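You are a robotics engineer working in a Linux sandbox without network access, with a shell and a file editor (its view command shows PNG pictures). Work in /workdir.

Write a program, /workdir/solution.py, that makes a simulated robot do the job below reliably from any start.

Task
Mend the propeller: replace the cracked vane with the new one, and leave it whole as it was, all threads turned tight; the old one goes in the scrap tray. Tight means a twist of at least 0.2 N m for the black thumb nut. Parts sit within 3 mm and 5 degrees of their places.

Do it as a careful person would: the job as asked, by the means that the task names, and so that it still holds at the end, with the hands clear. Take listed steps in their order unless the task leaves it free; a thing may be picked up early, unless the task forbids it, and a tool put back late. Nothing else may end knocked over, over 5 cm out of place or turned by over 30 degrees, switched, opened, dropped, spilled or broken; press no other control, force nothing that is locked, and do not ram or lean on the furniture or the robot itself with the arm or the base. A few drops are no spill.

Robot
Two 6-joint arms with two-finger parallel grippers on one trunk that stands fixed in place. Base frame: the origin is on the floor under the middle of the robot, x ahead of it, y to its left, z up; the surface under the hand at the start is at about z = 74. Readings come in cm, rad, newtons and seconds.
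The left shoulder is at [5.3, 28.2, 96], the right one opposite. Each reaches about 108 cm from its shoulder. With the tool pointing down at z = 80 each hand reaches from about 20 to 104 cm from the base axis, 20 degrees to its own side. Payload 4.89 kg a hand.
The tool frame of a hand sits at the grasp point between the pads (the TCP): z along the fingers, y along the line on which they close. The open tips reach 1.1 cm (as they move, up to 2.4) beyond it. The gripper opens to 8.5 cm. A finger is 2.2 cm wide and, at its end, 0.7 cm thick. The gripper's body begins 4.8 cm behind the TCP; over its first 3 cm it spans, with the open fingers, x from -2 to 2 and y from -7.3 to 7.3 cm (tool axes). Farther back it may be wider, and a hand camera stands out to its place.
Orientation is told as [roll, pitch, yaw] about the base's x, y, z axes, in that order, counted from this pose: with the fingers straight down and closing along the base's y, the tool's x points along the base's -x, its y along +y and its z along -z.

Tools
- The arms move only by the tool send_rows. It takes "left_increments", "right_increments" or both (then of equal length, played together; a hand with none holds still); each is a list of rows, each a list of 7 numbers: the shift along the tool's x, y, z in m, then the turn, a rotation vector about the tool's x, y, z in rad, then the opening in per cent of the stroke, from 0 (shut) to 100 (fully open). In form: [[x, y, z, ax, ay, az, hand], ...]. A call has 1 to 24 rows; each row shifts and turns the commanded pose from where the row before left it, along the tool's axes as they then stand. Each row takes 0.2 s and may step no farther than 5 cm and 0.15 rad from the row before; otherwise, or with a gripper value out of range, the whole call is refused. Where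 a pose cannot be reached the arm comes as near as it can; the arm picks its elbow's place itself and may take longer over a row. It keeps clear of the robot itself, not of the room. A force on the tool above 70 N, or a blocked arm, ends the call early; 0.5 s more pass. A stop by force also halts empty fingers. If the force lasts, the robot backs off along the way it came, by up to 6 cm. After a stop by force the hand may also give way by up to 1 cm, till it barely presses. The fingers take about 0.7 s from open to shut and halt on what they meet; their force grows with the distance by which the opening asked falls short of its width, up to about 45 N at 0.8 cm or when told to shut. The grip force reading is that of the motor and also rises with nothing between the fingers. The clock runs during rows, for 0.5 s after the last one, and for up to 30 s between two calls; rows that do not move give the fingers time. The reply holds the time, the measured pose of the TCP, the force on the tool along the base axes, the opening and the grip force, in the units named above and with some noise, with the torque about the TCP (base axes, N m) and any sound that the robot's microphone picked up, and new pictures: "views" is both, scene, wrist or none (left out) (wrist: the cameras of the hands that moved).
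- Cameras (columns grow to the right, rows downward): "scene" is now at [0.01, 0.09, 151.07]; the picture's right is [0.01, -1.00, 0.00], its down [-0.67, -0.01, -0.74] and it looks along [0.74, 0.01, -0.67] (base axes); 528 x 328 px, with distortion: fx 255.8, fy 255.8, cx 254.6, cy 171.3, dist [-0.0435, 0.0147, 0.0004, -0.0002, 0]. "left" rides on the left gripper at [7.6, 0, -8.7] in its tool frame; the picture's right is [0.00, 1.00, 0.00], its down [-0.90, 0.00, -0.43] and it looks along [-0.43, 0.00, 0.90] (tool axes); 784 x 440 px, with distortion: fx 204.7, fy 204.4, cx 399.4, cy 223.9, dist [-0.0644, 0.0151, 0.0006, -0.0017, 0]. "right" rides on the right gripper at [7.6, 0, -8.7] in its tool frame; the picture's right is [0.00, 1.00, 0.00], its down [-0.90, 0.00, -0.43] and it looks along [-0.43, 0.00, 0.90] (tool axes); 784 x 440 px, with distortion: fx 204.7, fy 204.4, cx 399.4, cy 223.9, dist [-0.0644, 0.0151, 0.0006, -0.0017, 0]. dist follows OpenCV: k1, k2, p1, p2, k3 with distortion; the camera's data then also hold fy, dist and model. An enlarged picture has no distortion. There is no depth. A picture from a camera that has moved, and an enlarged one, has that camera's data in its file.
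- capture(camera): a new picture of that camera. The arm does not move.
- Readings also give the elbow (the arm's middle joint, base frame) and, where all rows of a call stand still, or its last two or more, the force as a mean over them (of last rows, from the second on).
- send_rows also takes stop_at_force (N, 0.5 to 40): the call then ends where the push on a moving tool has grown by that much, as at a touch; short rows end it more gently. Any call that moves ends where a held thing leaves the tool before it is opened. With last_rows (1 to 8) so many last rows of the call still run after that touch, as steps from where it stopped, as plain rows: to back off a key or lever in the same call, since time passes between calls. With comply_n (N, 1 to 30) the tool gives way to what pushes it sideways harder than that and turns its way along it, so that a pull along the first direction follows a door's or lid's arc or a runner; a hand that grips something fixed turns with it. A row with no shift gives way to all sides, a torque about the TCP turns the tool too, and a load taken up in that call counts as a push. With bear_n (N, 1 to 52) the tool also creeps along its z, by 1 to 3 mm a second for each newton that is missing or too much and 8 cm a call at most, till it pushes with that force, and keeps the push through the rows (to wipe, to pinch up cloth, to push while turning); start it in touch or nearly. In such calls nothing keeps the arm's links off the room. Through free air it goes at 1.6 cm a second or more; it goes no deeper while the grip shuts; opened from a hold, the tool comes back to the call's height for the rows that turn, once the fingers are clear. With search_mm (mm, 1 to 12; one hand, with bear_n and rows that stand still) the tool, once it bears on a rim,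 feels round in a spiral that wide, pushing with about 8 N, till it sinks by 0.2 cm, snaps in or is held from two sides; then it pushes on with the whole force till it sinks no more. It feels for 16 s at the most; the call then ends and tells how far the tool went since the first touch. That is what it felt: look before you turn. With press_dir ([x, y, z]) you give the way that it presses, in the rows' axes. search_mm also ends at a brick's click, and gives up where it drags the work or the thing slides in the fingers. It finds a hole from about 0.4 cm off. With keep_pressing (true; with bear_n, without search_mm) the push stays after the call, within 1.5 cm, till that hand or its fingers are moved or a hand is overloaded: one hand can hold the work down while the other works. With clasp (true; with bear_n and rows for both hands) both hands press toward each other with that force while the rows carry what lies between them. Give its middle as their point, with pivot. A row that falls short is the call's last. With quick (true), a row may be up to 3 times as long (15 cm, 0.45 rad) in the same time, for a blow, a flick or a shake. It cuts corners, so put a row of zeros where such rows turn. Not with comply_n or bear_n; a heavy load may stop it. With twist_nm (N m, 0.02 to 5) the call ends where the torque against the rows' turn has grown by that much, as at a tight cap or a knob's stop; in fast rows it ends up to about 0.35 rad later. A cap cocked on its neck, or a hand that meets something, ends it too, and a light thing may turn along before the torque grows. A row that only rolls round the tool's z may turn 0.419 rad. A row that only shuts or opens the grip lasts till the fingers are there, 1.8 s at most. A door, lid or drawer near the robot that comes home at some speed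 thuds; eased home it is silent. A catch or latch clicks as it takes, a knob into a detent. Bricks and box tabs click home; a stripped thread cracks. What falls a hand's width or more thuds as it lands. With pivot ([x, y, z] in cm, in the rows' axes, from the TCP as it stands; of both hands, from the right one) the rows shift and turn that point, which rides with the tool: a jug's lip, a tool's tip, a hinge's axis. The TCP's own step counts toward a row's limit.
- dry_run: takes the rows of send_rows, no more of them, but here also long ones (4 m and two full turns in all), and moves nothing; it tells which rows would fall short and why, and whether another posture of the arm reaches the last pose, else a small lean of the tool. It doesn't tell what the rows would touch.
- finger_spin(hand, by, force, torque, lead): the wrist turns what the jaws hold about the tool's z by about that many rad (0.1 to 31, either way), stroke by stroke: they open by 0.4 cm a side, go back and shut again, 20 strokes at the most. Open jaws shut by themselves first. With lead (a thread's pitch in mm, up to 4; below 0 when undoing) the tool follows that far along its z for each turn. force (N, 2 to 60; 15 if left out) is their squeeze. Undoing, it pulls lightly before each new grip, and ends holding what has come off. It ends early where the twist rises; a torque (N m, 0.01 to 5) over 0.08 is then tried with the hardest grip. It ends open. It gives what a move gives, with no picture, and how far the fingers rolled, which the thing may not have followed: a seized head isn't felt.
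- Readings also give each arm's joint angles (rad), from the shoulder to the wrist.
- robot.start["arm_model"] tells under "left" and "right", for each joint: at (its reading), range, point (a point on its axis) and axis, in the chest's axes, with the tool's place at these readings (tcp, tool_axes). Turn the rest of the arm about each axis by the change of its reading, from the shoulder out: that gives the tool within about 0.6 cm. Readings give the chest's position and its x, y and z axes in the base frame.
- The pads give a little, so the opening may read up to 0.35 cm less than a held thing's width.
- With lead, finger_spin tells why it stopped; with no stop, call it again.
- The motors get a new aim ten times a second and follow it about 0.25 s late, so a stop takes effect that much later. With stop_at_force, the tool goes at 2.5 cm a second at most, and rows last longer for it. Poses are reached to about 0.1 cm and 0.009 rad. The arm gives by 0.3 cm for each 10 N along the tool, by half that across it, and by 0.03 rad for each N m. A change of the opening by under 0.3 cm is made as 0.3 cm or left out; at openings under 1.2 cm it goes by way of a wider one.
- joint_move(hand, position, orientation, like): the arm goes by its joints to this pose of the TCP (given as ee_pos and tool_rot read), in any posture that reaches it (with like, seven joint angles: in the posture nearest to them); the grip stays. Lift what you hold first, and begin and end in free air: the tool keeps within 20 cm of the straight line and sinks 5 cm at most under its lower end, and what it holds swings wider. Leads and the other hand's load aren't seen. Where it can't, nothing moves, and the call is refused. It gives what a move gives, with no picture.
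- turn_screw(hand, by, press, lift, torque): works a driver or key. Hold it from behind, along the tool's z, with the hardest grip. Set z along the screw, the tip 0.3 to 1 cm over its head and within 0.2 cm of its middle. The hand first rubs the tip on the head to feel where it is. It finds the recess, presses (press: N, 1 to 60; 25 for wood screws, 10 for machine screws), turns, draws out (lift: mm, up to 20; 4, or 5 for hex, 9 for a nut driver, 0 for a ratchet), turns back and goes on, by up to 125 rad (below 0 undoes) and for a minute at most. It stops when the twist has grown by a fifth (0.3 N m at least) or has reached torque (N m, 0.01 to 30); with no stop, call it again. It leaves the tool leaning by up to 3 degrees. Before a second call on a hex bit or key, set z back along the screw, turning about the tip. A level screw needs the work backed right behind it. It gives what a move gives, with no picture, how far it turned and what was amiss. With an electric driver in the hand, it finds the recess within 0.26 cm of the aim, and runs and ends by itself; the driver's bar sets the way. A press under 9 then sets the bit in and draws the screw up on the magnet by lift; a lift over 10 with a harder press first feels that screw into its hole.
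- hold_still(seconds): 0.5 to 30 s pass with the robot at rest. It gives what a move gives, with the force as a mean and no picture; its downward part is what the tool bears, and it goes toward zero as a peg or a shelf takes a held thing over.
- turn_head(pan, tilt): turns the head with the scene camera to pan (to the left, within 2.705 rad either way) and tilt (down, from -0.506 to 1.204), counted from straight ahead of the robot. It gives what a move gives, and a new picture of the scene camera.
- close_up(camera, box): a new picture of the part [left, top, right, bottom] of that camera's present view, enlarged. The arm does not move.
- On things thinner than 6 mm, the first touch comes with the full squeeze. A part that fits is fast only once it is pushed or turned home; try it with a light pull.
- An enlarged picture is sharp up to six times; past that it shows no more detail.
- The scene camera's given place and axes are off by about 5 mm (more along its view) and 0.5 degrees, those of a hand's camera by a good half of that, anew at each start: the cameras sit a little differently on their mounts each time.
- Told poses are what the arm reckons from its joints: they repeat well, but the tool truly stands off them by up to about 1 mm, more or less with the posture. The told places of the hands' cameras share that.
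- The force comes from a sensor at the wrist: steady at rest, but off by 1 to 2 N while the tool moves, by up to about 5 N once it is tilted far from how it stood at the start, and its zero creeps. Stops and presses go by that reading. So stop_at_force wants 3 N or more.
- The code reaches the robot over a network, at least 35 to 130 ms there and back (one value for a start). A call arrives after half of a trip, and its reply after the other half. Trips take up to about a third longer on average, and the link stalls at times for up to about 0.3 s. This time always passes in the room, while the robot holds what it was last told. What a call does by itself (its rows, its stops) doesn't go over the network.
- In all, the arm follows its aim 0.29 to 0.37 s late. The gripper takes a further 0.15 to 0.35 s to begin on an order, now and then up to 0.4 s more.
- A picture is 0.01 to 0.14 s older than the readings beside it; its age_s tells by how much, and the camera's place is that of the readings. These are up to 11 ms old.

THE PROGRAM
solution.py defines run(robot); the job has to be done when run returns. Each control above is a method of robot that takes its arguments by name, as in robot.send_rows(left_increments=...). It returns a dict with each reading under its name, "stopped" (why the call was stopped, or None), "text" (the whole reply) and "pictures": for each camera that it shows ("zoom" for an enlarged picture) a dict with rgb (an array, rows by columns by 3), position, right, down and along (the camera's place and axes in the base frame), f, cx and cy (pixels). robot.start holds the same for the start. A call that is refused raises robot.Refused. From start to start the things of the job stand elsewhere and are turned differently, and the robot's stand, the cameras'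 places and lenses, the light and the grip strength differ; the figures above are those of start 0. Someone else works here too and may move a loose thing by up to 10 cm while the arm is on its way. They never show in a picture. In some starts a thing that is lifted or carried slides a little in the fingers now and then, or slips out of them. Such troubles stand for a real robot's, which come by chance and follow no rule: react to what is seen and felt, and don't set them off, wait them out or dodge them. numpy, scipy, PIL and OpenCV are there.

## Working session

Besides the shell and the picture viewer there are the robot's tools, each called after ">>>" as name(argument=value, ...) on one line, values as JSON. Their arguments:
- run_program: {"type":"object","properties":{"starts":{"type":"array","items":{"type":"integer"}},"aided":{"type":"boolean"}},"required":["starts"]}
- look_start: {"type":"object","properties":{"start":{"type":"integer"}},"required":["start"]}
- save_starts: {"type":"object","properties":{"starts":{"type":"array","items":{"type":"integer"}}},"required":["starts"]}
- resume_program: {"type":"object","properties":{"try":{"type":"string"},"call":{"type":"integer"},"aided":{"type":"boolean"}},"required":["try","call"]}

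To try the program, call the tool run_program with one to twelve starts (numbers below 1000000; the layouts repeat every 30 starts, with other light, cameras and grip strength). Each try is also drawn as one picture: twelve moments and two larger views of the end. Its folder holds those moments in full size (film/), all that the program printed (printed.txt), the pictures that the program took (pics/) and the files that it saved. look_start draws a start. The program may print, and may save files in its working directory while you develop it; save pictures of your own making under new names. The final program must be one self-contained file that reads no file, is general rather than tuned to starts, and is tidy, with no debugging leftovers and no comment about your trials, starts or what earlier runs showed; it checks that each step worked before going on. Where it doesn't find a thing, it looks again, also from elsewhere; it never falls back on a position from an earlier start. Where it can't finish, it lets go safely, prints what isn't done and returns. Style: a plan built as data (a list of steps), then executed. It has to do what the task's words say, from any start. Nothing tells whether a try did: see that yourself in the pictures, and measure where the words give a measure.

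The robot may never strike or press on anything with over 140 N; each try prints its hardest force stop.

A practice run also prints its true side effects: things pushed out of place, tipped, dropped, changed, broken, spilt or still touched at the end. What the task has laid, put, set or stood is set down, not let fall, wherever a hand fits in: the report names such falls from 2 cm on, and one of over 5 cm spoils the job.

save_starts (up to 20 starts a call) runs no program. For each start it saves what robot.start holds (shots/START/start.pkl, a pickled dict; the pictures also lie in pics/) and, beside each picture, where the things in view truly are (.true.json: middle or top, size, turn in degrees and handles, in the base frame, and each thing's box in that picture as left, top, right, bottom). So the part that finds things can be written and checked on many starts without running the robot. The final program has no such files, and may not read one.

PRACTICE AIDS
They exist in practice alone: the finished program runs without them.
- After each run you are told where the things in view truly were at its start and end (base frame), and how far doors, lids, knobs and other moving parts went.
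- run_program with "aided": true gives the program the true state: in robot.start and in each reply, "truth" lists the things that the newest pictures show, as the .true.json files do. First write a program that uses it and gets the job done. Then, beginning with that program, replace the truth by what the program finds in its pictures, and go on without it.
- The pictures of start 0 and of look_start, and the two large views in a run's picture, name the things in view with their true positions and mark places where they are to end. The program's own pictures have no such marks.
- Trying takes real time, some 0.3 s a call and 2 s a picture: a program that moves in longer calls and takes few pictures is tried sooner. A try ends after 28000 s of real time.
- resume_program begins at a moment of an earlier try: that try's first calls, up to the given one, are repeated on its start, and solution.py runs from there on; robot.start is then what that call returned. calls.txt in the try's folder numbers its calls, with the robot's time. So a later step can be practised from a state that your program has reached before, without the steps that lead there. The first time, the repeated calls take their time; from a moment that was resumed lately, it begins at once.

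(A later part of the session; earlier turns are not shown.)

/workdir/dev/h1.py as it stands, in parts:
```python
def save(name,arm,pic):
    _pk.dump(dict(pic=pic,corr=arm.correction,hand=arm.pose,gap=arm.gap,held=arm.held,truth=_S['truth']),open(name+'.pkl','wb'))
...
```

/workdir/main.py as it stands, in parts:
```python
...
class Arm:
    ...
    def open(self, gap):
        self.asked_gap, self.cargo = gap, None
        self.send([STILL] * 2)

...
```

>>> run_program(starts=[144,145,146,147,148,149,158,161,171,184,193,208])

```text
start 144: the program ran to its end; ended at 1111 s after 515 calls; force stops 0; side effects: none; picture: runs/033_start144/film.png
truly, at the start (base frame, cm): propeller hub middle [80.9, -13.7, 76.3], turned -135.0 degrees; vane middle [74.7, -19.9, 75.5], turned -135.0 degrees; vane middle [83.2, -22.2, 75.5], turned -75.0 degrees; vane middle [89.4, -16.0, 75.5], turned -15.0 degrees; vane middle [87.1, -7.5, 75.5], turned 45.0 degrees; vane middle [78.6, -5.2, 75.5], turned 105.0 degrees; vane middle [81.3, -35.5, 75.4], turned 0.0 degrees; clamp plate middle [80.9, -13.7, 77.2], turned -135.0 degrees; black thumb nut middle [79.9, -17.4, 78.0], turned -135.0 degrees; black thumb nut middle [84.5, -12.7, 78.0], turned -135.0 degrees; black thumb nut middle [78.2, -11.0, 78.0], turned -135.0 degrees; cracked vane middle [72.4, -11.4, 75.5], turned 165.0 degrees; scrap tray top [75.6, 16.0, 74.4], turned 61.0 degrees; scrap tray middle [75.6, 16.0, 75.7], turned 61.0 degrees
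truly, at the end (base frame, cm): propeller hub middle [80.9, -13.8, 76.3], turned -137.0 degrees; vane middle [74.4, -19.7, 75.5], turned -137.0 degrees; vane middle [82.8, -22.4, 75.5], turned -78.0 degrees; vane middle [89.2, -16.5, 75.5], turned -18.0 degrees; vane middle [87.4, -7.9, 75.5], turned 42.0 degrees; vane middle [79.0, -5.2, 75.5], turned 102.0 degrees; vane middle [72.4, -11.4, 75.5], turned 165.0 degrees; clamp plate middle [80.8, -13.7, 77.2], turned -137.0 degrees; black thumb nut middle [84.6, -12.9, 78.0], turned -32.0 degrees; black thumb nut middle [78.3, -11.0, 78.0], turned -31.0 degrees; black thumb nut middle [79.8, -17.4, 78.0], turned -38.0 degrees; cracked vane middle [79.8, 19.1, 76.8], turned -132.0 degrees; scrap tray top [78.7, 23.0, 74.4], turned 50.0 degrees; scrap tray middle [78.7, 23.0, 75.7], turned 50.0 degrees
done: find the propeller, the new vane and the tray
done: find the cracked vane
done: check the helping hand's camera
done: check the working hand's camera
done: bring the nuts within reach
done: take off nut 1
done: take off nut 2
done: take off nut 3
done: release the propeller
done: take off the clamp plate
done: put the cracked vane in the scrap tray
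fit the new vane: the new vane slipped out of the fingers
done: fit the new vane
done: put the clamp plate back
done: put nut 1 on its stud
done: run nut 1 down
done: put nut 2 on its stud
done: run nut 2 down
done: put nut 3 on its stud
done: run nut 3 down
done: bring the propeller back to its place
nut 1 took 0.37 N m
done: tighten nut 1
nut 2 took 0.39 N m
done: tighten nut 2
nut 3 took 0.34 N m
done: tighten nut 3
nut 1 took 0.51 N m
done: check that nut 1 is still tight
nut 2 took 0.46 N m
done: check that nut 2 is still tight
nut 3 took 0.40 N m
done: check that nut 3 is still tight
done: release the propeller
done: look the propeller over
done: take the hands clear

start 145: the program ran to its end; ended at 933 s after 474 calls; force stops 0; side effects: none; picture: runs/033_start145/film.png
truly, at the start (base frame, cm): propeller hub middle [79.4, 5.5, 76.3], turned -49.0 degrees; vane middle [85.2, -1.1, 75.5], turned -49.0 degrees; vane middle [88.0, 7.2, 75.5], turned 11.0 degrees; vane middle [82.2, 13.8, 75.5], turned 71.0 degrees; vane middle [73.6, 12.1, 75.5], turned 131.0 degrees; vane middle [70.7, 3.7, 75.5], turned -169.0 degrees; vane middle [81.3, -40.5, 75.4], turned 0.0 degrees; clamp plate middle [79.4, 5.5, 77.2], turned -49.0 degrees; black thumb nut middle [83.0, 4.3, 78.0], turned -49.0 degrees; black thumb nut middle [78.6, 9.2, 78.0], turned -49.0 degrees; black thumb nut middle [76.5, 3.0, 78.0], turned -49.0 degrees; cracked vane middle [76.6, -2.9, 75.5], turned -109.0 degrees; scrap tray top [86.7, 35.8, 74.4], turned -62.0 degrees
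truly, at the end (base frame, cm): propeller hub middle [79.3, 5.4, 76.3], turned -53.0 degrees; vane middle [84.5, -1.6, 75.5], turned -53.0 degrees; vane middle [88.0, 6.5, 75.5], turned 7.0 degrees; vane middle [82.8, 13.5, 75.5], turned 67.0 degrees; vane middle [74.0, 12.5, 75.5], turned 127.0 degrees; vane middle [70.6, 4.2, 75.5], turned -171.0 degrees; vane middle [75.8, -2.7, 75.5], turned -113.0 degrees; clamp plate middle [79.3, 5.5, 77.2], turned -53.0 degrees; black thumb nut middle [82.8, 3.9, 78.0], turned 52.0 degrees; black thumb nut middle [78.8, 9.2, 78.0], turned 54.0 degrees; black thumb nut middle [76.2, 3.1, 78.0], turned 55.0 degrees; cracked vane middle [86.8, 36.4, 75.1], turned -150.0 degrees; scrap tray top [86.7, 35.8, 74.4], turned -62.0 degrees; scrap tray middle [86.7, 35.8, 75.7], turned -62.0 degrees
done: find the propeller, the new vane and the tray
done: find the cracked vane
done: check the helping hand's camera
done: check the working hand's camera
done: bring the nuts within reach
done: take off nut 1
done: take off nut 2
done: take off nut 3
done: release the propeller
done: take off the clamp plate
done: put the cracked vane in the scrap tray
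done: fit the new vane
done: put the clamp plate back
done: put nut 1 on its stud
done: run nut 1 down
done: put nut 2 on its stud
done: run nut 2 down
done: put nut 3 on its stud
done: run nut 3 down
done: bring the propeller back to its place
nut 1 took 0.36 N m
done: tighten nut 1
nut 2 took 0.38 N m
done: tighten nut 2
nut 3 took 0.39 N m
done: tighten nut 3
nut 1 took 0.43 N m
done: check that nut 1 is still tight
nut 2 took 0.40 N m
done: check that nut 2 is still tight
nut 3 took 0.44 N m
done: check that nut 3 is still tight
done: release the propeller
done: look the propeller over
done: take the hands clear

start 146: the program ran to its end; ended at 945 s after 450 calls; force stops 0; side effects: none; picture: runs/033_start146/film.png
truly, at the start (base frame, cm): propeller hub middle [82.4, -5.4, 76.3], turned -104.0 degrees; vane middle [80.3, -13.9, 75.5], turned -104.0 degrees; vane middle [88.7, -11.5, 75.5], turned -44.0 degrees; vane middle [90.8, -3.0, 75.5], turned 16.0 degrees; vane middle [84.5, 3.1, 75.5], turned 76.0 degrees; vane middle [76.0, 0.7, 75.5], turned 136.0 degrees; vane middle [81.3, -40.5, 75.4], turned 0.0 degrees; clamp plate middle [82.3, -5.4, 77.2], turned -104.0 degrees; black thumb nut middle [83.4, -9.0, 78.0], turned -104.0 degrees; black thumb nut middle [85.0, -2.7, 78.0], turned -104.0 degrees; black thumb nut middle [78.7, -4.5, 78.0], turned -104.0 degrees; cracked vane middle [73.9, -7.8, 75.5], turned -164.0 degrees; scrap tray top [80.6, 24.7, 74.4], turned -121.0 degrees; scrap tray middle [80.6, 24.7, 75.7], turned -121.0 degrees
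truly, at the end (base frame, cm): propeller hub middle [82.0, -5.9, 76.3], turned -108.0 degrees; vane middle [79.4, -14.3, 75.5], turned -106.0 degrees; vane middle [88.0, -12.3, 75.5], turned -46.0 degrees; vane middle [90.6, -3.9, 75.5], turned 14.0 degrees; vane middle [84.6, 2.6, 75.5], turned 73.0 degrees; vane middle [75.9, 0.5, 75.5], turned 135.0 degrees; vane middle [73.4, -7.9, 75.5], turned -166.0 degrees; clamp plate middle [81.9, -5.9, 77.2], turned -108.0 degrees; black thumb nut middle [82.8, -9.6, 78.0], turned -4.0 degrees; black thumb nut middle [78.4, -4.7, 78.0], turned 3.0 degrees; black thumb nut middle [84.8, -3.3, 78.0], turned -3.0 degrees; cracked vane middle [80.4, 25.4, 75.1], turned -29.0 degrees; scrap tray top [80.6, 24.7, 74.4], turned -121.0 degrees; scrap tray middle [80.6, 24.7, 75.7], turned -121.0 degrees
done: find the propeller, the new vane and the tray
done: find the cracked vane
done: check the helping hand's camera
done: check the working hand's camera
done: bring the nuts within reach
done: take off nut 1
done: take off nut 2
done: take off nut 3
done: release the propeller
done: take off the clamp plate
done: put the cracked vane in the scrap tray
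done: fit the new vane
done: put the clamp plate back
done: put nut 1 on its stud
done: run nut 1 down
done: put nut 2 on its stud
done: run nut 2 down
done: put nut 3 on its stud
done: run nut 3 down
done: bring the propeller back to its place
nut 1 took 0.36 N m
done: tighten nut 1
nut 2 took 0.38 N m
done: tighten nut 2
nut 3 took 0.37 N m
done: tighten nut 3
nut 1 took 0.43 N m
done: check that nut 1 is still tight
nut 2 took 0.41 N m
done: check that nut 2 is still tight
nut 3 took 0.45 N m
done: check that nut 3 is still tight
done: release the propeller
done: look the propeller over
done: take the hands clear

start 147: the program ran to its end; ended at 967 s after 462 calls; force stops 0; side effects: none; picture: runs/033_start147/film.png
truly, at the start (base frame, cm): propeller hub middle [85.5, 5.0, 76.3], turned -60.0 degrees; vane middle [89.8, -2.6, 75.5], turned -60.0 degrees; vane middle [94.3, 4.9, 75.5], turned -1.0 degrees; vane middle [89.9, 12.6, 75.5], turned 60.0 degrees; vane middle [81.2, 12.7, 75.5], turned 120.0 degrees; vane middle [76.7, 5.1, 75.5], turned 180.0 degrees; vane middle [81.3, -40.5, 75.4], turned 0.0 degrees; clamp plate middle [85.5, 5.0, 77.2], turned -60.0 degrees; black thumb nut middle [88.8, 3.1, 78.0], turned -60.0 degrees; black thumb nut middle [85.5, 8.8, 78.0], turned -60.0 degrees; black thumb nut middle [82.2, 3.1, 78.0], turned -60.0 degrees; cracked vane middle [81.0, -2.6, 75.5], turned -120.0 degrees; scrap tray top [75.5, 35.9, 74.4], turned -60.0 degrees; scrap tray middle [75.5, 35.9, 75.7], turned -60.0 degrees
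truly, at the end (base frame, cm): propeller hub middle [83.8, 4.7, 76.3], turned -69.0 degrees; vane middle [86.9, -3.5, 75.5], turned -69.0 degrees; vane middle [92.5, 3.4, 75.5], turned -9.0 degrees; vane middle [89.4, 11.6, 75.5], turned 51.0 degrees; vane middle [80.7, 13.0, 75.5], turned 111.0 degrees; vane middle [75.1, 5.9, 75.5], turned 173.0 degrees; vane middle [78.2, -2.1, 75.5], turned -129.0 degrees; clamp plate middle [83.8, 4.8, 77.2], turned -69.0 degrees; black thumb nut middle [80.2, 3.4, 78.0], turned 37.0 degrees; black thumb nut middle [84.4, 8.5, 78.0], turned 46.0 degrees; black thumb nut middle [86.7, 2.3, 78.0], turned 43.0 degrees; cracked vane middle [76.2, 35.9, 75.1], turned -148.0 degrees; scrap tray top [75.5, 35.9, 74.4], turned -60.0 degrees; scrap tray middle [75.5, 35.9, 75.7], turned -60.0 degrees
done: find the propeller, the new vane and the tray
done: find the cracked vane
done: check the helping hand's camera
done: check the working hand's camera
done: bring the nuts within reach
done: take off nut 1
done: take off nut 2
done: take off nut 3
done: release the propeller
done: take off the clamp plate
done: put the cracked vane in the scrap tray
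done: fit the new vane
done: put the clamp plate back
done: put nut 1 on its stud
done: run nut 1 down
done: put nut 2 on its stud
done: run nut 2 down
done: put nut 3 on its stud
done: run nut 3 down
done: bring the propeller back to its place
nut 1 took 0.35 N m
done: tighten nut 1
nut 2 took 0.35 N m
done: tighten nut 2
nut 3 took 0.41 N m
done: tighten nut 3
nut 1 took 0.42 N m
done: check that nut 1 is still tight
nut 2 took 0.38 N m
done: check that nut 2 is still tight
nut 3 took 0.46 N m
done: check that nut 3 is still tight
done: release the propeller
done: look the propeller over
done: take the hands clear

start 148: the program ran to its end; ended at 923 s after 460 calls; force stops 0; side effects: none; picture: runs/033_start148/film.png
truly, at the start (base frame, cm): propeller hub middle [87.1, -22.0, 76.3], turned -74.0 degrees; vane middle [89.6, -30.5, 75.5], turned -74.0 degrees; vane middle [95.6, -24.1, 75.5], turned -14.0 degrees; vane middle [93.2, -15.7, 75.5], turned 46.0 degrees; vane middle [84.7, -13.6, 75.5], turned 106.0 degrees; vane middle [78.6, -19.9, 75.5], turned 166.0 degrees; vane middle [86.3, -50.5, 75.4], turned 0.0 degrees; clamp plate middle [87.1, -22.0, 77.2], turned -74.0 degrees; black thumb nut middle [89.8, -24.6, 78.0], turned -74.0 degrees; black thumb nut middle [88.0, -18.3, 78.0], turned -74.0 degrees; black thumb nut middle [83.5, -23.1, 78.0], turned -74.0 degrees; cracked vane middle [81.0, -28.4, 75.5], turned -134.0 degrees; scrap tray top [96.5, 21.3, 74.4], turned -53.0 degrees
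truly, at the end (base frame, cm): propeller hub middle [87.6, -21.9, 76.3], turned -82.0 degrees; vane middle [88.7, -30.7, 75.5], turned -83.0 degrees; vane middle [95.7, -25.3, 75.5], turned -23.0 degrees; vane middle [94.6, -16.6, 75.5], turned 36.0 degrees; vane middle [86.1, -13.3, 75.5], turned 100.0 degrees; vane middle [79.4, -18.5, 75.5], turned 157.0 degrees; vane middle [80.5, -27.3, 75.5], turned -143.0 degrees; clamp plate middle [87.5, -21.9, 77.2], turned -81.0 degrees; black thumb nut middle [83.8, -22.5, 78.0], turned 29.0 degrees; black thumb nut middle [89.9, -24.9, 78.0], turned 20.0 degrees; black thumb nut middle [89.0, -18.4, 78.0], turned 33.0 degrees; cracked vane middle [96.7, 21.9, 75.1], turned -141.0 degrees; scrap tray top [96.5, 21.3, 74.4], turned -53.0 degrees
done: find the propeller, the new vane and the tray
done: find the cracked vane
done: check the helping hand's camera
done: check the working hand's camera
done: bring the nuts within reach
done: take off nut 1
done: take off nut 2
done: take off nut 3
done: release the propeller
done: take off the clamp plate
done: put the cracked vane in the scrap tray
done: fit the new vane
done: put the clamp plate back
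done: put nut 1 on its stud
done: run nut 1 down
done: put nut 2 on its stud
done: run nut 2 down
done: put nut 3 on its stud
done: run nut 3 down
done: bring the propeller back to its place
nut 1 took 0.40 N m
done: tighten nut 1
nut 2 took 0.39 N m
done: tighten nut 2
nut 3 took 0.40 N m
done: tighten nut 3
nut 1 took 0.45 N m
done: check that nut 1 is still tight
nut 2 took 0.35 N m
done: check that nut 2 is still tight
nut 3 took 0.46 N m
done: check that nut 3 is still tight
done: release the propeller
done: look the propeller over
done: take the hands clear

start 149: the program ran to its end; ended at 943 s after 449 calls; force stops 0; side effects: none; picture: runs/033_start149/film.png
truly, at the start (base frame, cm): propeller hub middle [83.8, -23.2, 76.3], turned -87.0 degrees; vane middle [84.3, -32.0, 75.5], turned -87.0 degrees; vane middle [91.6, -27.2, 75.5], turned -27.0 degrees; vane middle [91.2, -18.4, 75.5], turned 33.0 degrees; vane middle [83.4, -14.4, 75.5], turned 93.0 degrees; vane middle [76.0, -19.2, 75.5], turned 153.0 degrees; vane middle [81.3, -45.5, 75.4], turned 0.0 degrees; clamp plate middle [83.8, -23.2, 77.2], turned -87.0 degrees; black thumb nut middle [85.9, -26.4, 78.0], turned -87.0 degrees; black thumb nut middle [85.5, -19.8, 78.0], turned -87.0 degrees; black thumb nut middle [80.0, -23.4, 78.0], turned -87.0 degrees; cracked vane middle [76.4, -28.0, 75.5], turned -147.0 degrees; scrap tray top [76.4, 9.1, 74.4], turned -65.0 degrees; scrap tray middle [76.4, 9.1, 75.7], turned -65.0 degrees
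truly, at the end (base frame, cm): propeller hub middle [83.3, -23.0, 76.3], turned -94.0 degrees; vane middle [82.7, -31.8, 75.5], turned -93.0 degrees; vane middle [90.5, -27.9, 75.5], turned -33.0 degrees; vane middle [91.1, -19.1, 75.5], turned 26.0 degrees; vane middle [83.9, -14.2, 75.5], turned 86.0 degrees; vane middle [75.8, -18.3, 75.5], turned 148.0 degrees; vane middle [75.3, -26.9, 75.5], turned -154.0 degrees; clamp plate middle [83.2, -22.9, 77.2], turned -94.0 degrees; black thumb nut middle [84.9, -26.4, 78.0], turned 6.0 degrees; black thumb nut middle [79.5, -22.7, 78.0], turned 14.0 degrees; black thumb nut middle [85.4, -19.8, 78.0], turned 14.0 degrees; cracked vane middle [76.6, 9.8, 75.1], turned -130.0 degrees; scrap tray top [76.4, 9.1, 74.4], turned -65.0 degrees
done: find the propeller, the new vane and the tray
done: find the cracked vane
done: check the helping hand's camera
done: check the working hand's camera
done: bring the nuts within reach
done: take off nut 1
done: take off nut 2
done: take off nut 3
done: release the propeller
done: take off the clamp plate
done: put the cracked vane in the scrap tray
done: fit the new vane
done: put the clamp plate back
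done: put nut 1 on its stud
done: run nut 1 down
done: put nut 2 on its stud
done: run nut 2 down
done: put nut 3 on its stud
done: run nut 3 down
done: bring the propeller back to its place
nut 1 took 0.37 N m
done: tighten nut 1
nut 2 took 0.35 N m
done: tighten nut 2
nut 3 took 0.40 N m
done: tighten nut 3
nut 1 took 0.43 N m
done: check that nut 1 is still tight
nut 2 took 0.45 N m
done: check that nut 2 is still tight
nut 3 took 0.50 N m
done: check that nut 3 is still tight
done: release the propeller
done: look the propeller over
done: take the hands clear

start 158: the program ran to its end; ended at 1245 s after 589 calls; force stops 0; side effects: none; picture: runs/033_start158/film.png
truly, at the start (base frame, cm): propeller hub middle [88.5, -28.1, 76.3], turned -34.0 degrees; vane middle [95.8, -32.9, 75.5], turned -33.0 degrees; vane middle [96.3, -24.2, 75.5], turned 26.0 degrees; vane middle [89.0, -19.3, 75.5], turned 87.0 degrees; vane middle [81.1, -23.2, 75.5], turned 146.0 degrees; vane middle [80.6, -32.0, 75.5], turned -154.0 degrees; vane middle [86.3, -50.5, 75.4], turned 0.0 degrees; clamp plate middle [88.5, -28.1, 77.2], turned -34.0 degrees; black thumb nut middle [92.3, -28.3, 78.0], turned -34.0 degrees; black thumb nut middle [86.8, -24.7, 78.0], turned -34.0 degrees; black thumb nut middle [86.4, -31.3, 78.0], turned -34.0 degrees; cracked vane middle [87.9, -36.9, 75.5], turned -94.0 degrees; scrap tray top [88.4, 18.4, 74.4], turned -113.0 degrees
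truly, at the end (base frame, cm): propeller hub middle [88.4, -31.7, 76.3], turned -68.0 degrees; vane middle [91.7, -39.8, 75.5], turned -68.0 degrees; vane middle [97.1, -32.9, 75.5], turned -7.0 degrees; vane middle [93.8, -24.8, 75.5], turned 52.0 degrees; vane middle [84.9, -23.6, 75.5], turned 114.0 degrees; vane middle [79.8, -30.5, 75.5], turned 173.0 degrees; vane middle [83.0, -38.6, 75.5], turned -128.0 degrees; clamp plate middle [88.4, -31.7, 77.2], turned -68.0 degrees; black thumb nut middle [84.9, -33.1, 78.0], turned 61.0 degrees; black thumb nut middle [88.9, -27.9, 78.0], turned 55.0 degrees; black thumb nut middle [91.4, -34.0, 78.0], turned 65.0 degrees; cracked vane middle [88.5, 17.7, 75.1], turned 158.0 degrees; scrap tray top [88.4, 18.4, 74.4], turned -113.0 degrees
done: find the propeller, the new vane and the tray
done: find the cracked vane
done: check the helping hand's camera
done: check the working hand's camera
done: bring the nuts within reach
done: take off nut 1
done: take off nut 2
done: take off nut 3
done: release the propeller
take off the clamp plate: the clamp plate slipped out of the fingers
done: take off the clamp plate
done: put the cracked vane in the scrap tray
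done: fit the new vane
put the clamp plate back: the clamp plate slipped out of the fingers
done: put the clamp plate back
done: put nut 1 on its stud
done: run nut 1 down
done: put nut 2 on its stud
done: run nut 2 down
done: put nut 3 on its stud
done: run nut 3 down
done: bring the propeller back to its place
nut 1 took 0.36 N m
done: tighten nut 1
nut 2 took 0.37 N m
done: tighten nut 2
nut 3 took 0.36 N m
done: tighten nut 3
nut 1 took 0.42 N m
done: check that nut 1 is still tight
nut 2 took 0.45 N m
done: check that nut 2 is still tight
nut 3 took 0.40 N m
done: check that nut 3 is still tight
done: release the propeller
done: look the propeller over
done: take the hands clear

start 161: the program ran to its end; ended at 951 s after 459 calls; force stops 0; side effects: none; picture: runs/033_start161/film.png
truly, at the start (base frame, cm): propeller hub middle [78.5, 5.7, 76.3], turned -47.0 degrees; vane middle [84.5, -0.8, 75.5], turned -47.0 degrees; vane middle [87.1, 7.6, 75.5], turned 12.0 degrees; vane middle [81.2, 14.1, 75.5], turned 73.0 degrees; vane middle [72.6, 12.2, 75.5], turned 132.0 degrees; vane middle [69.9, 3.8, 75.5], turned -167.0 degrees; vane middle [81.3, -40.5, 75.4], turned 0.0 degrees; clamp plate middle [78.5, 5.7, 77.2], turned -47.0 degrees; black thumb nut middle [82.2, 4.6, 78.0], turned -47.0 degrees; black thumb nut middle [77.7, 9.4, 78.0], turned -47.0 degrees; black thumb nut middle [75.7, 3.1, 78.0], turned -47.0 degrees; cracked vane middle [75.9, -2.7, 75.5], turned -107.0 degrees; scrap tray top [83.8, 33.9, 74.4], turned -92.0 degrees; scrap tray middle [83.8, 33.9, 75.7], turned -92.0 degrees
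truly, at the end (base frame, cm): propeller hub middle [78.6, 5.2, 76.3], turned -55.0 degrees; vane middle [83.6, -2.0, 75.5], turned -55.0 degrees; vane middle [87.4, 6.0, 75.5], turned 5.0 degrees; vane middle [82.4, 13.2, 75.5], turned 65.0 degrees; vane middle [73.5, 12.4, 75.5], turned 125.0 degrees; vane middle [69.8, 4.2, 75.5], turned -173.0 degrees; vane middle [74.8, -2.8, 75.5], turned -115.0 degrees; clamp plate middle [78.5, 5.3, 77.2], turned -55.0 degrees; black thumb nut middle [82.0, 3.6, 78.0], turned 47.0 degrees; black thumb nut middle [78.2, 9.0, 78.0], turned 55.0 degrees; black thumb nut middle [75.5, 3.0, 78.0], turned 53.0 degrees; cracked vane middle [83.4, 34.2, 75.1], turned -1.0 degrees; scrap tray top [83.8, 33.9, 74.4], turned -92.0 degrees; scrap tray middle [83.8, 33.9, 75.7], turned -92.0 degrees
done: find the propeller, the new vane and the tray
done: find the cracked vane
done: check the helping hand's camera
done: check the working hand's camera
done: bring the nuts within reach
done: take off nut 1
done: take off nut 2
done: take off nut 3
done: release the propeller
done: take off the clamp plate
done: put the cracked vane in the scrap tray
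done: fit the new vane
done: put the clamp plate back
done: put nut 1 on its stud
done: run nut 1 down
done: put nut 2 on its stud
done: run nut 2 down
done: put nut 3 on its stud
done: run nut 3 down
done: bring the propeller back to its place
nut 1 took 0.46 N m
done: tighten nut 1
nut 2 took 0.38 N m
done: tighten nut 2
nut 3 took 0.37 N m
done: tighten nut 3
nut 1 took 0.39 N m
done: check that nut 1 is still tight
nut 2 took 0.41 N m
done: check that nut 2 is still tight
nut 3 took 0.42 N m
done: check that nut 3 is still tight
done: release the propeller
done: look the propeller over
done: take the hands clear

start 171: the program ran to its end; ended at 932 s after 450 calls; force stops 0; side effects: none; picture: runs/033_start171/film.png
truly, at the start (base frame, cm): propeller hub middle [90.5, -19.1, 76.3], turned -104.0 degrees; vane middle [88.4, -27.6, 75.5], turned -104.0 degrees; vane middle [96.9, -25.2, 75.5], turned -44.0 degrees; vane middle [99.0, -16.7, 75.5], turned 16.0 degrees; vane middle [92.7, -10.6, 75.5], turned 76.0 degrees; vane middle [84.2, -13.0, 75.5], turned 136.0 degrees; vane middle [86.3, -40.5, 75.4], turned 0.0 degrees; clamp plate middle [90.5, -19.1, 77.2], turned -104.0 degrees; black thumb nut middle [91.6, -22.7, 78.0], turned -104.0 degrees; black thumb nut middle [86.8, -18.2, 78.0], turned -104.0 degrees; cracked vane middle [82.1, -21.5, 75.5], turned -164.0 degrees; scrap tray top [92.7, 14.0, 74.4], turned 169.0 degrees
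truly, at the end (base frame, cm): propeller hub middle [89.9, -18.6, 76.3], turned -114.0 degrees; vane middle [86.2, -26.7, 75.5], turned -115.0 degrees; vane middle [95.0, -25.8, 75.5], turned -55.0 degrees; vane middle [98.6, -17.6, 75.5], turned 7.0 degrees; vane middle [93.5, -10.6, 75.5], turned 65.0 degrees; vane middle [84.5, -11.7, 75.5], turned 129.0 degrees; vane middle [81.1, -19.5, 75.5], turned -175.0 degrees; clamp plate middle [89.8, -18.6, 77.2], turned -113.0 degrees; black thumb nut middle [90.3, -22.4, 78.0], turned 3.0 degrees; black thumb nut middle [86.4, -17.1, 78.0], turned 5.0 degrees; black thumb nut middle [92.9, -16.4, 78.0], turned 6.0 degrees; cracked vane middle [93.3, 14.4, 75.1], turned -122.0 degrees; scrap tray top [92.7, 14.0, 74.4], turned 169.0 degrees
done: find the propeller, the new vane and the tray
done: find the cracked vane
done: check the helping hand's camera
done: check the working hand's camera
done: bring the nuts within reach
done: take off nut 1
done: take off nut 2
done: take off nut 3
done: release the propeller
done: take off the clamp plate
done: put the cracked vane in the scrap tray
done: fit the new vane
done: put the clamp plate back
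done: put nut 1 on its stud
done: run nut 1 down
done: put nut 2 on its stud
done: run nut 2 down
done: put nut 3 on its stud
done: run nut 3 down
done: bring the propeller back to its place
nut 1 took 0.34 N m
done: tighten nut 1
nut 2 took 0.40 N m
done: tighten nut 2
nut 3 took 0.42 N m
done: tighten nut 3
nut 1 took 0.41 N m
done: check that nut 1 is still tight
nut 2 took 0.39 N m
done: check that nut 2 is still tight
nut 3 took 0.44 N m
done: check that nut 3 is still tight
done: release the propeller
done: look the propeller over
done: take the hands clear

start 184: the program ran to its end; ended at 942 s after 452 calls; force stops 0; side effects: none; picture: runs/033_start184/film.png
truly, at the start (base frame, cm): propeller hub middle [79.8, -3.5, 76.3], turned -42.0 degrees; vane middle [86.4, -9.4, 75.5], turned -42.0 degrees; vane middle [88.2, -0.8, 75.5], turned 18.0 degrees; vane middle [81.6, 5.1, 75.5], turned 78.0 degrees; vane middle [73.3, 2.4, 75.5], turned 138.0 degrees; vane middle [71.5, -6.2, 75.5], turned -162.0 degrees; vane middle [81.3, -35.5, 75.4], turned 0.0 degrees; clamp plate middle [79.8, -3.5, 77.2], turned -42.0 degrees; black thumb nut middle [83.5, -4.3, 78.0], turned -42.0 degrees; black thumb nut middle [78.6, 0.1, 78.0], turned -42.0 degrees; black thumb nut middle [77.3, -6.3, 78.0], turned -42.0 degrees; cracked vane middle [78.0, -12.1, 75.5], turned -102.0 degrees; scrap tray top [80.1, 26.3, 74.4], turned -55.0 degrees; scrap tray middle [80.1, 26.3, 75.7], turned -55.0 degrees
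truly, at the end (base frame, cm): propeller hub middle [79.2, -3.3, 76.3], turned -50.0 degrees; vane middle [84.9, -10.0, 75.5], turned -49.0 degrees; vane middle [87.9, -1.9, 75.5], turned 8.0 degrees; vane middle [82.4, 5.0, 75.5], turned 68.0 degrees; vane middle [73.5, 3.4, 75.5], turned 131.0 degrees; vane middle [70.5, -4.6, 75.5], turned -172.0 degrees; vane middle [76.0, -11.5, 75.5], turned -112.0 degrees; clamp plate middle [79.2, -3.2, 77.2], turned -50.0 degrees; black thumb nut middle [78.6, 0.5, 78.0], turned 64.0 degrees; black thumb nut middle [76.3, -5.7, 78.0], turned 54.0 degrees; black thumb nut middle [82.8, -4.6, 78.0], turned 60.0 degrees; cracked vane middle [80.7, 26.3, 75.1], turned -142.0 degrees; scrap tray top [80.1, 26.3, 74.4], turned -55.0 degrees; scrap tray middle [80.1, 26.3, 75.7], turned -55.0 degrees
done: find the propeller, the new vane and the tray
done: find the cracked vane
done: check the helping hand's camera
done: check the working hand's camera
done: bring the nuts within reach
done: take off nut 1
done: take off nut 2
done: take off nut 3
done: release the propeller
done: take off the clamp plate
done: put the cracked vane in the scrap tray
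done: fit the new vane
done: put the clamp plate back
done: put nut 1 on its stud
done: run nut 1 down
done: put nut 2 on its stud
done: run nut 2 down
done: put nut 3 on its stud
done: run nut 3 down
done: bring the propeller back to its place
nut 1 took 0.33 N m
done: tighten nut 1
nut 2 took 0.39 N m
done: tighten nut 2
nut 3 took 0.37 N m
done: tighten nut 3
nut 1 took 0.42 N m
done: check that nut 1 is still tight
nut 2 took 0.42 N m
done: check that nut 2 is still tight
nut 3 took 0.39 N m
done: check that nut 3 is still tight
done: release the propeller
done: look the propeller over
done: take the hands clear

start 193: the program ran to its end; ended at 1037 s after 498 calls; force stops 0; side effects: none; picture: runs/033_start193/film.png
truly, at the start (base frame, cm): propeller hub middle [91.0, -17.1, 76.3], turned -88.0 degrees; vane middle [91.3, -25.8, 75.5], turned -88.0 degrees; vane middle [98.8, -21.2, 75.5], turned -28.0 degrees; vane middle [98.5, -12.4, 75.5], turned 32.0 degrees; vane middle [90.7, -8.3, 75.5], turned 92.0 degrees; vane middle [83.3, -12.9, 75.5], turned 152.0 degrees; vane middle [86.3, -50.5, 75.4], turned 0.0 degrees; clamp plate middle [91.0, -17.1, 77.2], turned -88.0 degrees; black thumb nut middle [93.0, -20.3, 78.0], turned -88.0 degrees; black thumb nut middle [92.8, -13.7, 78.0], turned -88.0 degrees; black thumb nut middle [87.2, -17.2, 78.0], turned -88.0 degrees; cracked vane middle [83.5, -21.7, 75.5], turned -148.0 degrees; scrap tray top [85.3, 18.5, 74.4], turned -58.0 degrees; scrap tray middle [85.3, 18.5, 75.7], turned -58.0 degrees
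truly, at the end (base frame, cm): propeller hub middle [88.2, -17.7, 76.3], turned -99.0 degrees; vane middle [86.7, -26.3, 75.5], turned -100.0 degrees; vane middle [95.1, -23.3, 75.5], turned -40.0 degrees; vane middle [96.6, -14.6, 75.5], turned 20.0 degrees; vane middle [89.8, -8.9, 75.5], turned 79.0 degrees; vane middle [81.3, -12.3, 75.5], turned 143.0 degrees; vane middle [80.0, -20.7, 75.5], turned -160.0 degrees; clamp plate middle [88.2, -17.6, 77.2], turned -98.0 degrees; black thumb nut middle [89.6, -21.2, 78.0], turned -60.0 degrees; black thumb nut middle [90.6, -14.7, 78.0], turned 11.0 degrees; black thumb nut middle [84.5, -17.1, 78.0], turned 9.0 degrees; cracked vane middle [85.5, 19.0, 75.1], turned -145.0 degrees; scrap tray top [85.3, 18.5, 74.4], turned -58.0 degrees
done: find the propeller, the new vane and the tray
done: find the cracked vane
done: check the helping hand's camera
done: check the working hand's camera
done: bring the nuts within reach
done: take off nut 1
done: take off nut 2
take off nut 3: the thumb nut slipped out of the fingers
done: take off nut 3
done: release the propeller
done: take off the clamp plate
done: put the cracked vane in the scrap tray
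done: fit the new vane
done: put the clamp plate back
done: put nut 1 on its stud
done: run nut 1 down
done: put nut 2 on its stud
done: run nut 2 down
done: put nut 3 on its stud
done: run nut 3 down
done: bring the propeller back to its place
nut 1 took 0.38 N m
done: tighten nut 1
nut 2 took 0.48 N m
done: tighten nut 2
nut 3 took 0.36 N m
done: tighten nut 3
nut 1 took 0.42 N m
done: check that nut 1 is still tight
nut 2 took 0.46 N m
done: check that nut 2 is still tight
nut 3 took 0.41 N m
done: check that nut 3 is still tight
done: release the propeller
done: look the propeller over
done: take the hands clear

start 208: the program ran to its end; ended at 996 s after 459 calls; force stops 0; side effects: none; picture: runs/033_start208/film.png
truly, at the start (base frame, cm): propeller hub middle [87.1, -22.0, 76.3], turned -74.0 degrees; vane middle [89.6, -30.5, 75.5], turned -74.0 degrees; vane middle [95.6, -24.1, 75.5], turned -14.0 degrees; vane middle [93.2, -15.7, 75.5], turned 46.0 degrees; vane middle [84.7, -13.6, 75.5], turned 106.0 degrees; vane middle [78.6, -19.9, 75.5], turned 166.0 degrees; vane middle [86.3, -50.5, 75.4], turned 0.0 degrees; clamp plate middle [87.1, -22.0, 77.2], turned -74.0 degrees; black thumb nut middle [89.8, -24.6, 78.0], turned -74.0 degrees; black thumb nut middle [88.0, -18.3, 78.0], turned -74.0 degrees; black thumb nut middle [83.5, -23.1, 78.0], turned -74.0 degrees; cracked vane middle [81.0, -28.4, 75.5], turned -134.0 degrees; scrap tray top [96.5, 21.3, 74.4], turned -53.0 degrees
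truly, at the end (base frame, cm): propeller hub middle [86.5, -22.3, 76.3], turned -81.0 degrees; vane middle [87.8, -31.1, 75.5], turned -82.0 degrees; vane middle [94.8, -25.6, 75.5], turned -22.0 degrees; vane middle [93.5, -16.9, 75.5], turned 37.0 degrees; vane middle [85.1, -13.7, 75.5], turned 100.0 degrees; vane middle [78.3, -19.0, 75.5], turned 157.0 degrees; vane middle [79.6, -27.8, 75.5], turned -143.0 degrees; clamp plate middle [86.5, -22.4, 77.2], turned -81.0 degrees; black thumb nut middle [88.9, -25.3, 78.0], turned 21.0 degrees; black thumb nut middle [82.8, -22.9, 78.0], turned 17.0 degrees; black thumb nut middle [87.9, -18.8, 78.0], turned 31.0 degrees; cracked vane middle [96.6, 22.0, 75.1], turned -140.0 degrees; scrap tray top [96.5, 21.3, 74.4], turned -53.0 degrees
done: find the propeller, the new vane and the tray
done: find the cracked vane
done: check the helping hand's camera
done: check the working hand's camera
done: bring the nuts within reach
done: take off nut 1
done: take off nut 2
done: take off nut 3
done: release the propeller
done: take off the clamp plate
done: put the cracked vane in the scrap tray
done: fit the new vane
done: put the clamp plate back
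done: put nut 1 on its stud
done: run nut 1 down
done: put nut 2 on its stud
done: run nut 2 down
done: put nut 3 on its stud
done: run nut 3 down
done: bring the propeller back to its place
nut 1 took 0.43 N m
done: tighten nut 1
nut 2 took 0.44 N m
done: tighten nut 2
nut 3 took 0.39 N m
done: tighten nut 3
nut 1 took 0.42 N m
done: check that nut 1 is still tight
nut 2 took 0.40 N m
done: check that nut 2 is still tight
nut 3 took 0.44 N m
done: check that nut 3 is still tight
done: release the propeller
done: look the propeller over
done: take the hands clear
```

View /workdir/runs/033_start144/film.png

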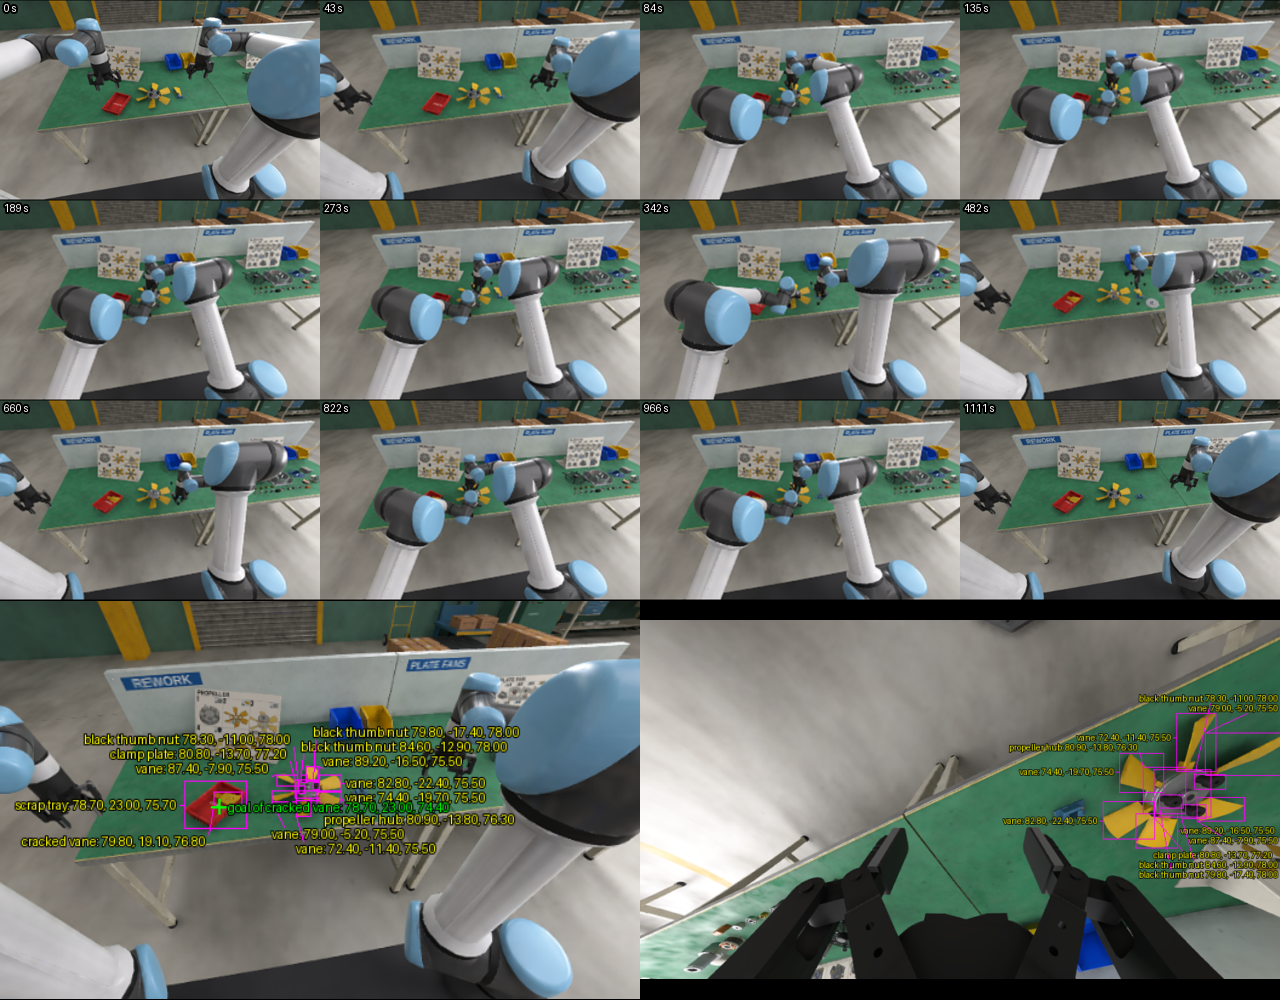

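```bash
cd /workdir; cat dev/pic.py; ls runs/033_start144/pics | grep png | tr '\n' ' ' | cut -c1-1500; echo; ls runs/033_start144/film; sed -n '185,290p' runs/033_start144/calls.txt | awk '{printf "%s %s %s | ",$1,$2,substr($4,1,6)}'
```

```text
"""python dev/pic.py RUN call call ... -> /tmp/m.png"""
import sys,glob,os
from PIL import Image
run=sys.argv[1]
calls=[l.split() for l in open(f'runs/{run}/calls.txt')]
pc=[int(c[0]) for c in calls if c[-1] in('capture','close_up')]
fs=sorted(glob.glob(f'runs/{run}/pics/*.png'),key=lambda f:int(os.path.basename(f).split('_')[0]))
fs=[f for f in fs if not os.path.basename(f).startswith('000')]
pc=pc[-len(fs):]
ims=[Image.open(fs[pc.index(int(n))]) for n in sys.argv[2:]]
print(len(fs),len(pc),[fs[pc.index(int(n))] for n in sys.argv[2:]])
w,h=ims[0].size; cols=2 if len(ims)>1 else 1
M=Image.new('RGB',(cols*w,(len(ims)+cols-1)//cols*h))
for k,i in enumerate(ims): M.paste(i,((k%cols)*w,(k//cols)*h))
M.save('/tmp/m.png')
000_left.png 000_right.png 000_scene.png 003_right.png 004_left.png 009_zoom.png 011_zoom.png 012_zoom.png 013_zoom.png 014_zoom.png 015_zoom.png 016_zoom.png 020_zoom.png 023_zoom.png 025_zoom.png 028_zoom.png 033_zoom.png 036_zoom.png 038_zoom.png 041_zoom.png 045_zoom.png 052_zoom.png 053_zoom.png 080_right.png 090_zoom.png 094_zoom.png 095_zoom.png 119_right.png 129_zoom.png 133_zoom.png 134_zoom.png 156_right.png 165_zoom.png 171_zoom.png 179_right.png 187_zoom.png 191_zoom.png 193_zoom.png 202_zoom.png 206_zoom.png 207_right.png 210_zoom.png 212_zoom.png 220_zoom.png 221_right.png 224_zoom.png 231_zoom.png 238_zoom.png 240_zoom.png 243_zoom.png 244_zoom.png 247_zoom.png 249_zoom.png 251_zoom.png 252_zoom.png 262_right.png 272_zoom.png 274_zoom.png 276_zoom.png 279_zoom.png 281_zoom.png 284_zoom.png 288_zoom.png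 294_zoom.png 299_zoom.png 300_zoom.png 302_zoom.png 303_zoom.png 310_zoom.png 313_zoom.png 315_zoom.png 324_zoom.png 325_zoom.png 335_zoom.png 342_zoom.png 343_zoom.png 347_zoom.png 348_zoom.png 350_zoom.png 356_zoom.png 357_zoom.png 376_zoom.png 377_zoom.png 379_zoom.png 388_zoom.png 389_zoom.png 397_zoom.png 398_zoom.png 400_zoom.png 401_zoom.png 421_zoom.png 422_zoom.png 424_zoom.png 430_zoom.png 431_zoom.png 436_zoom.png 437_zoom.png 440_zoom.png 441_zoom.png 462_zoom.png 463_zoom.png 465_zoom.png 466_zoom.png 483_zoom.png 484_zoom.png 502_zoom.png 503_zoom.png 519_zoom.png 520_zoom.png 532_zoom.png 533_zoom.png 546_zoom.png 547_zoom.png 562_zoom.png 564_zoom

00_0s.png
01_43s.png
02_84s.png
03_135s.png
04_189s.png
05_273s.png
06_342s.png
07_482s.png
08_660s.png
09_822s.png
10_966s.png
11_1111s.png
185 451.1 send_r | 186 451.2 close_ | 187 452.6 send_r | 188 456.2 send_r | 189 457.8 send_r | 190 459.8 send_r | 191 461.8 send_r | 192 461.9 close_ | 193 463.8 send_r | 194 465.4 hold_s | 195 467.0 send_r | 196 468.4 send_r | 197 469.7 send_r | 198 474.1 send_r | 199 474.3 close_ | 200 478.1 send_r | 201 478.3 close_ | 202 482.1 send_r | 203 482.3 close_ | 204 482.4 close_ | 205 487.3 send_r | 206 489.1 send_r | 207 489.2 close_ | 208 492.6 send_r | 209 492.8 close_ | 210 496.2 send_r | 211 496.4 close_ | 212 496.6 close_ | 213 504.6 send_r | 214 506.4 send_r | 215 507.6 hold_s | 216 513.1 send_r | 217 514.7 send_r | 218 516.1 send_r | 219 517.4 hold_s | 220 519.4 send_r | 221 519.6 captur | 222 522.0 send_r | 223 527.2 send_r | 224 529.0 send_r | 225 532.7 send_r | 226 534.4 send_r | 227 536.2 send_r | 228 537.6 send_r | 229 541.4 send_r | 230 541.5 close_ | 231 545.8 send_r | 232 546.0 close_ | 233 550.2 send_r | 234 550.3 close_ | 235 554.8 send_r | 236 556.4 send_r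 | 237 556.5 close_ | 238 560.3 send_r | 239 560.5 close_ | 240 564.3 send_r | 241 564.5 close_ | 242 569.0 send_r | 243 573.2 send_r | 244 575.2 send_r | 245 575.4 close_ | 246 576.8 send_r | 247 580.4 send_r | 248 582.4 send_r | 249 584.3 send_r | 250 586.3 send_r | 251 586.6 close_ | 252 588.6 send_r | 253 594.3 send_r | 254 597.5 send_r | 255 597.6 close_ | 256 598.0 close_ | 257 599.5 send_r | 258 599.7 close_ | 259 600.1 close_ | 260 601.3 send_r | 261 602.5 send_r | 262 605.4 send_r | 263 609.3 send_r | 264 611.4 send_r | 265 613.1 send_r | 266 613.3 close_ | 267 615.0 send_r | 268 620.2 send_r | 269 620.3 close_ | 270 623.3 send_r | 271 623.5 close_ | 272 625.0 send_r | 273 626.1 send_r | 274 627.9 send_r | 275 629.7 send_r | 276 632.7 send_r | 277 638.3 send_r | 278 639.5 send_r | 279 639.6 close_ | 280 639.9 close_ | 281 641.3 send_r | 282 642.4 send_r | 283 643.6 send_r | 284 644.8 send_r | 285 646.0 send_r | 286 651.7 send_r | 287 653.3 send_r | 288 654.9 send_r | 289 658.0 send_r | 290 658.1 close_ | 
```

```bash
cd /workdir && python - <<'E'
from PIL import Image
d='runs/033_start144/pics/'
fs=['202_zoom','206_zoom','207_right','210_zoom','212_zoom','220_zoom','221_right']
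ims=[Image.open(d+f+'.png').convert('RGB').resize((588,330)) for f in fs[1:]]
M=Image.new('RGB',(588*2,330*3))
for k,i in enumerate(ims): M.paste(i,((k%2)*588,(k//2)*330))
M.save('/tmp/m.png')
E
sed -n '160,186p' runs/033_start144/calls.txt | awk '{printf "%s %s %s | ",$1,$2,substr($4,1,6)}'
```

```text
160 392.6 send_r | 161 393.8 send_r | 162 397.6 send_r | 163 399.2 send_r | 164 401.2 send_r | 165 403.2 send_r | 166 403.3 close_ | 167 406.3 send_r | 168 411.4 send_r | 169 411.5 close_ | 170 411.7 captur | 171 424.6 send_r | 172 428.0 send_r | 173 428.1 close_ | 174 430.1 send_r | 175 430.2 close_ | 176 432.1 send_r | 177 433.7 send_r | 178 435.5 send_r | 179 437.1 send_r | 180 443.5 send_r | 181 444.9 send_r | 182 445.0 close_ | 183 445.2 captur | 184 449.7 send_r | 185 451.1 send_r | 186 451.2 close_ | 
```

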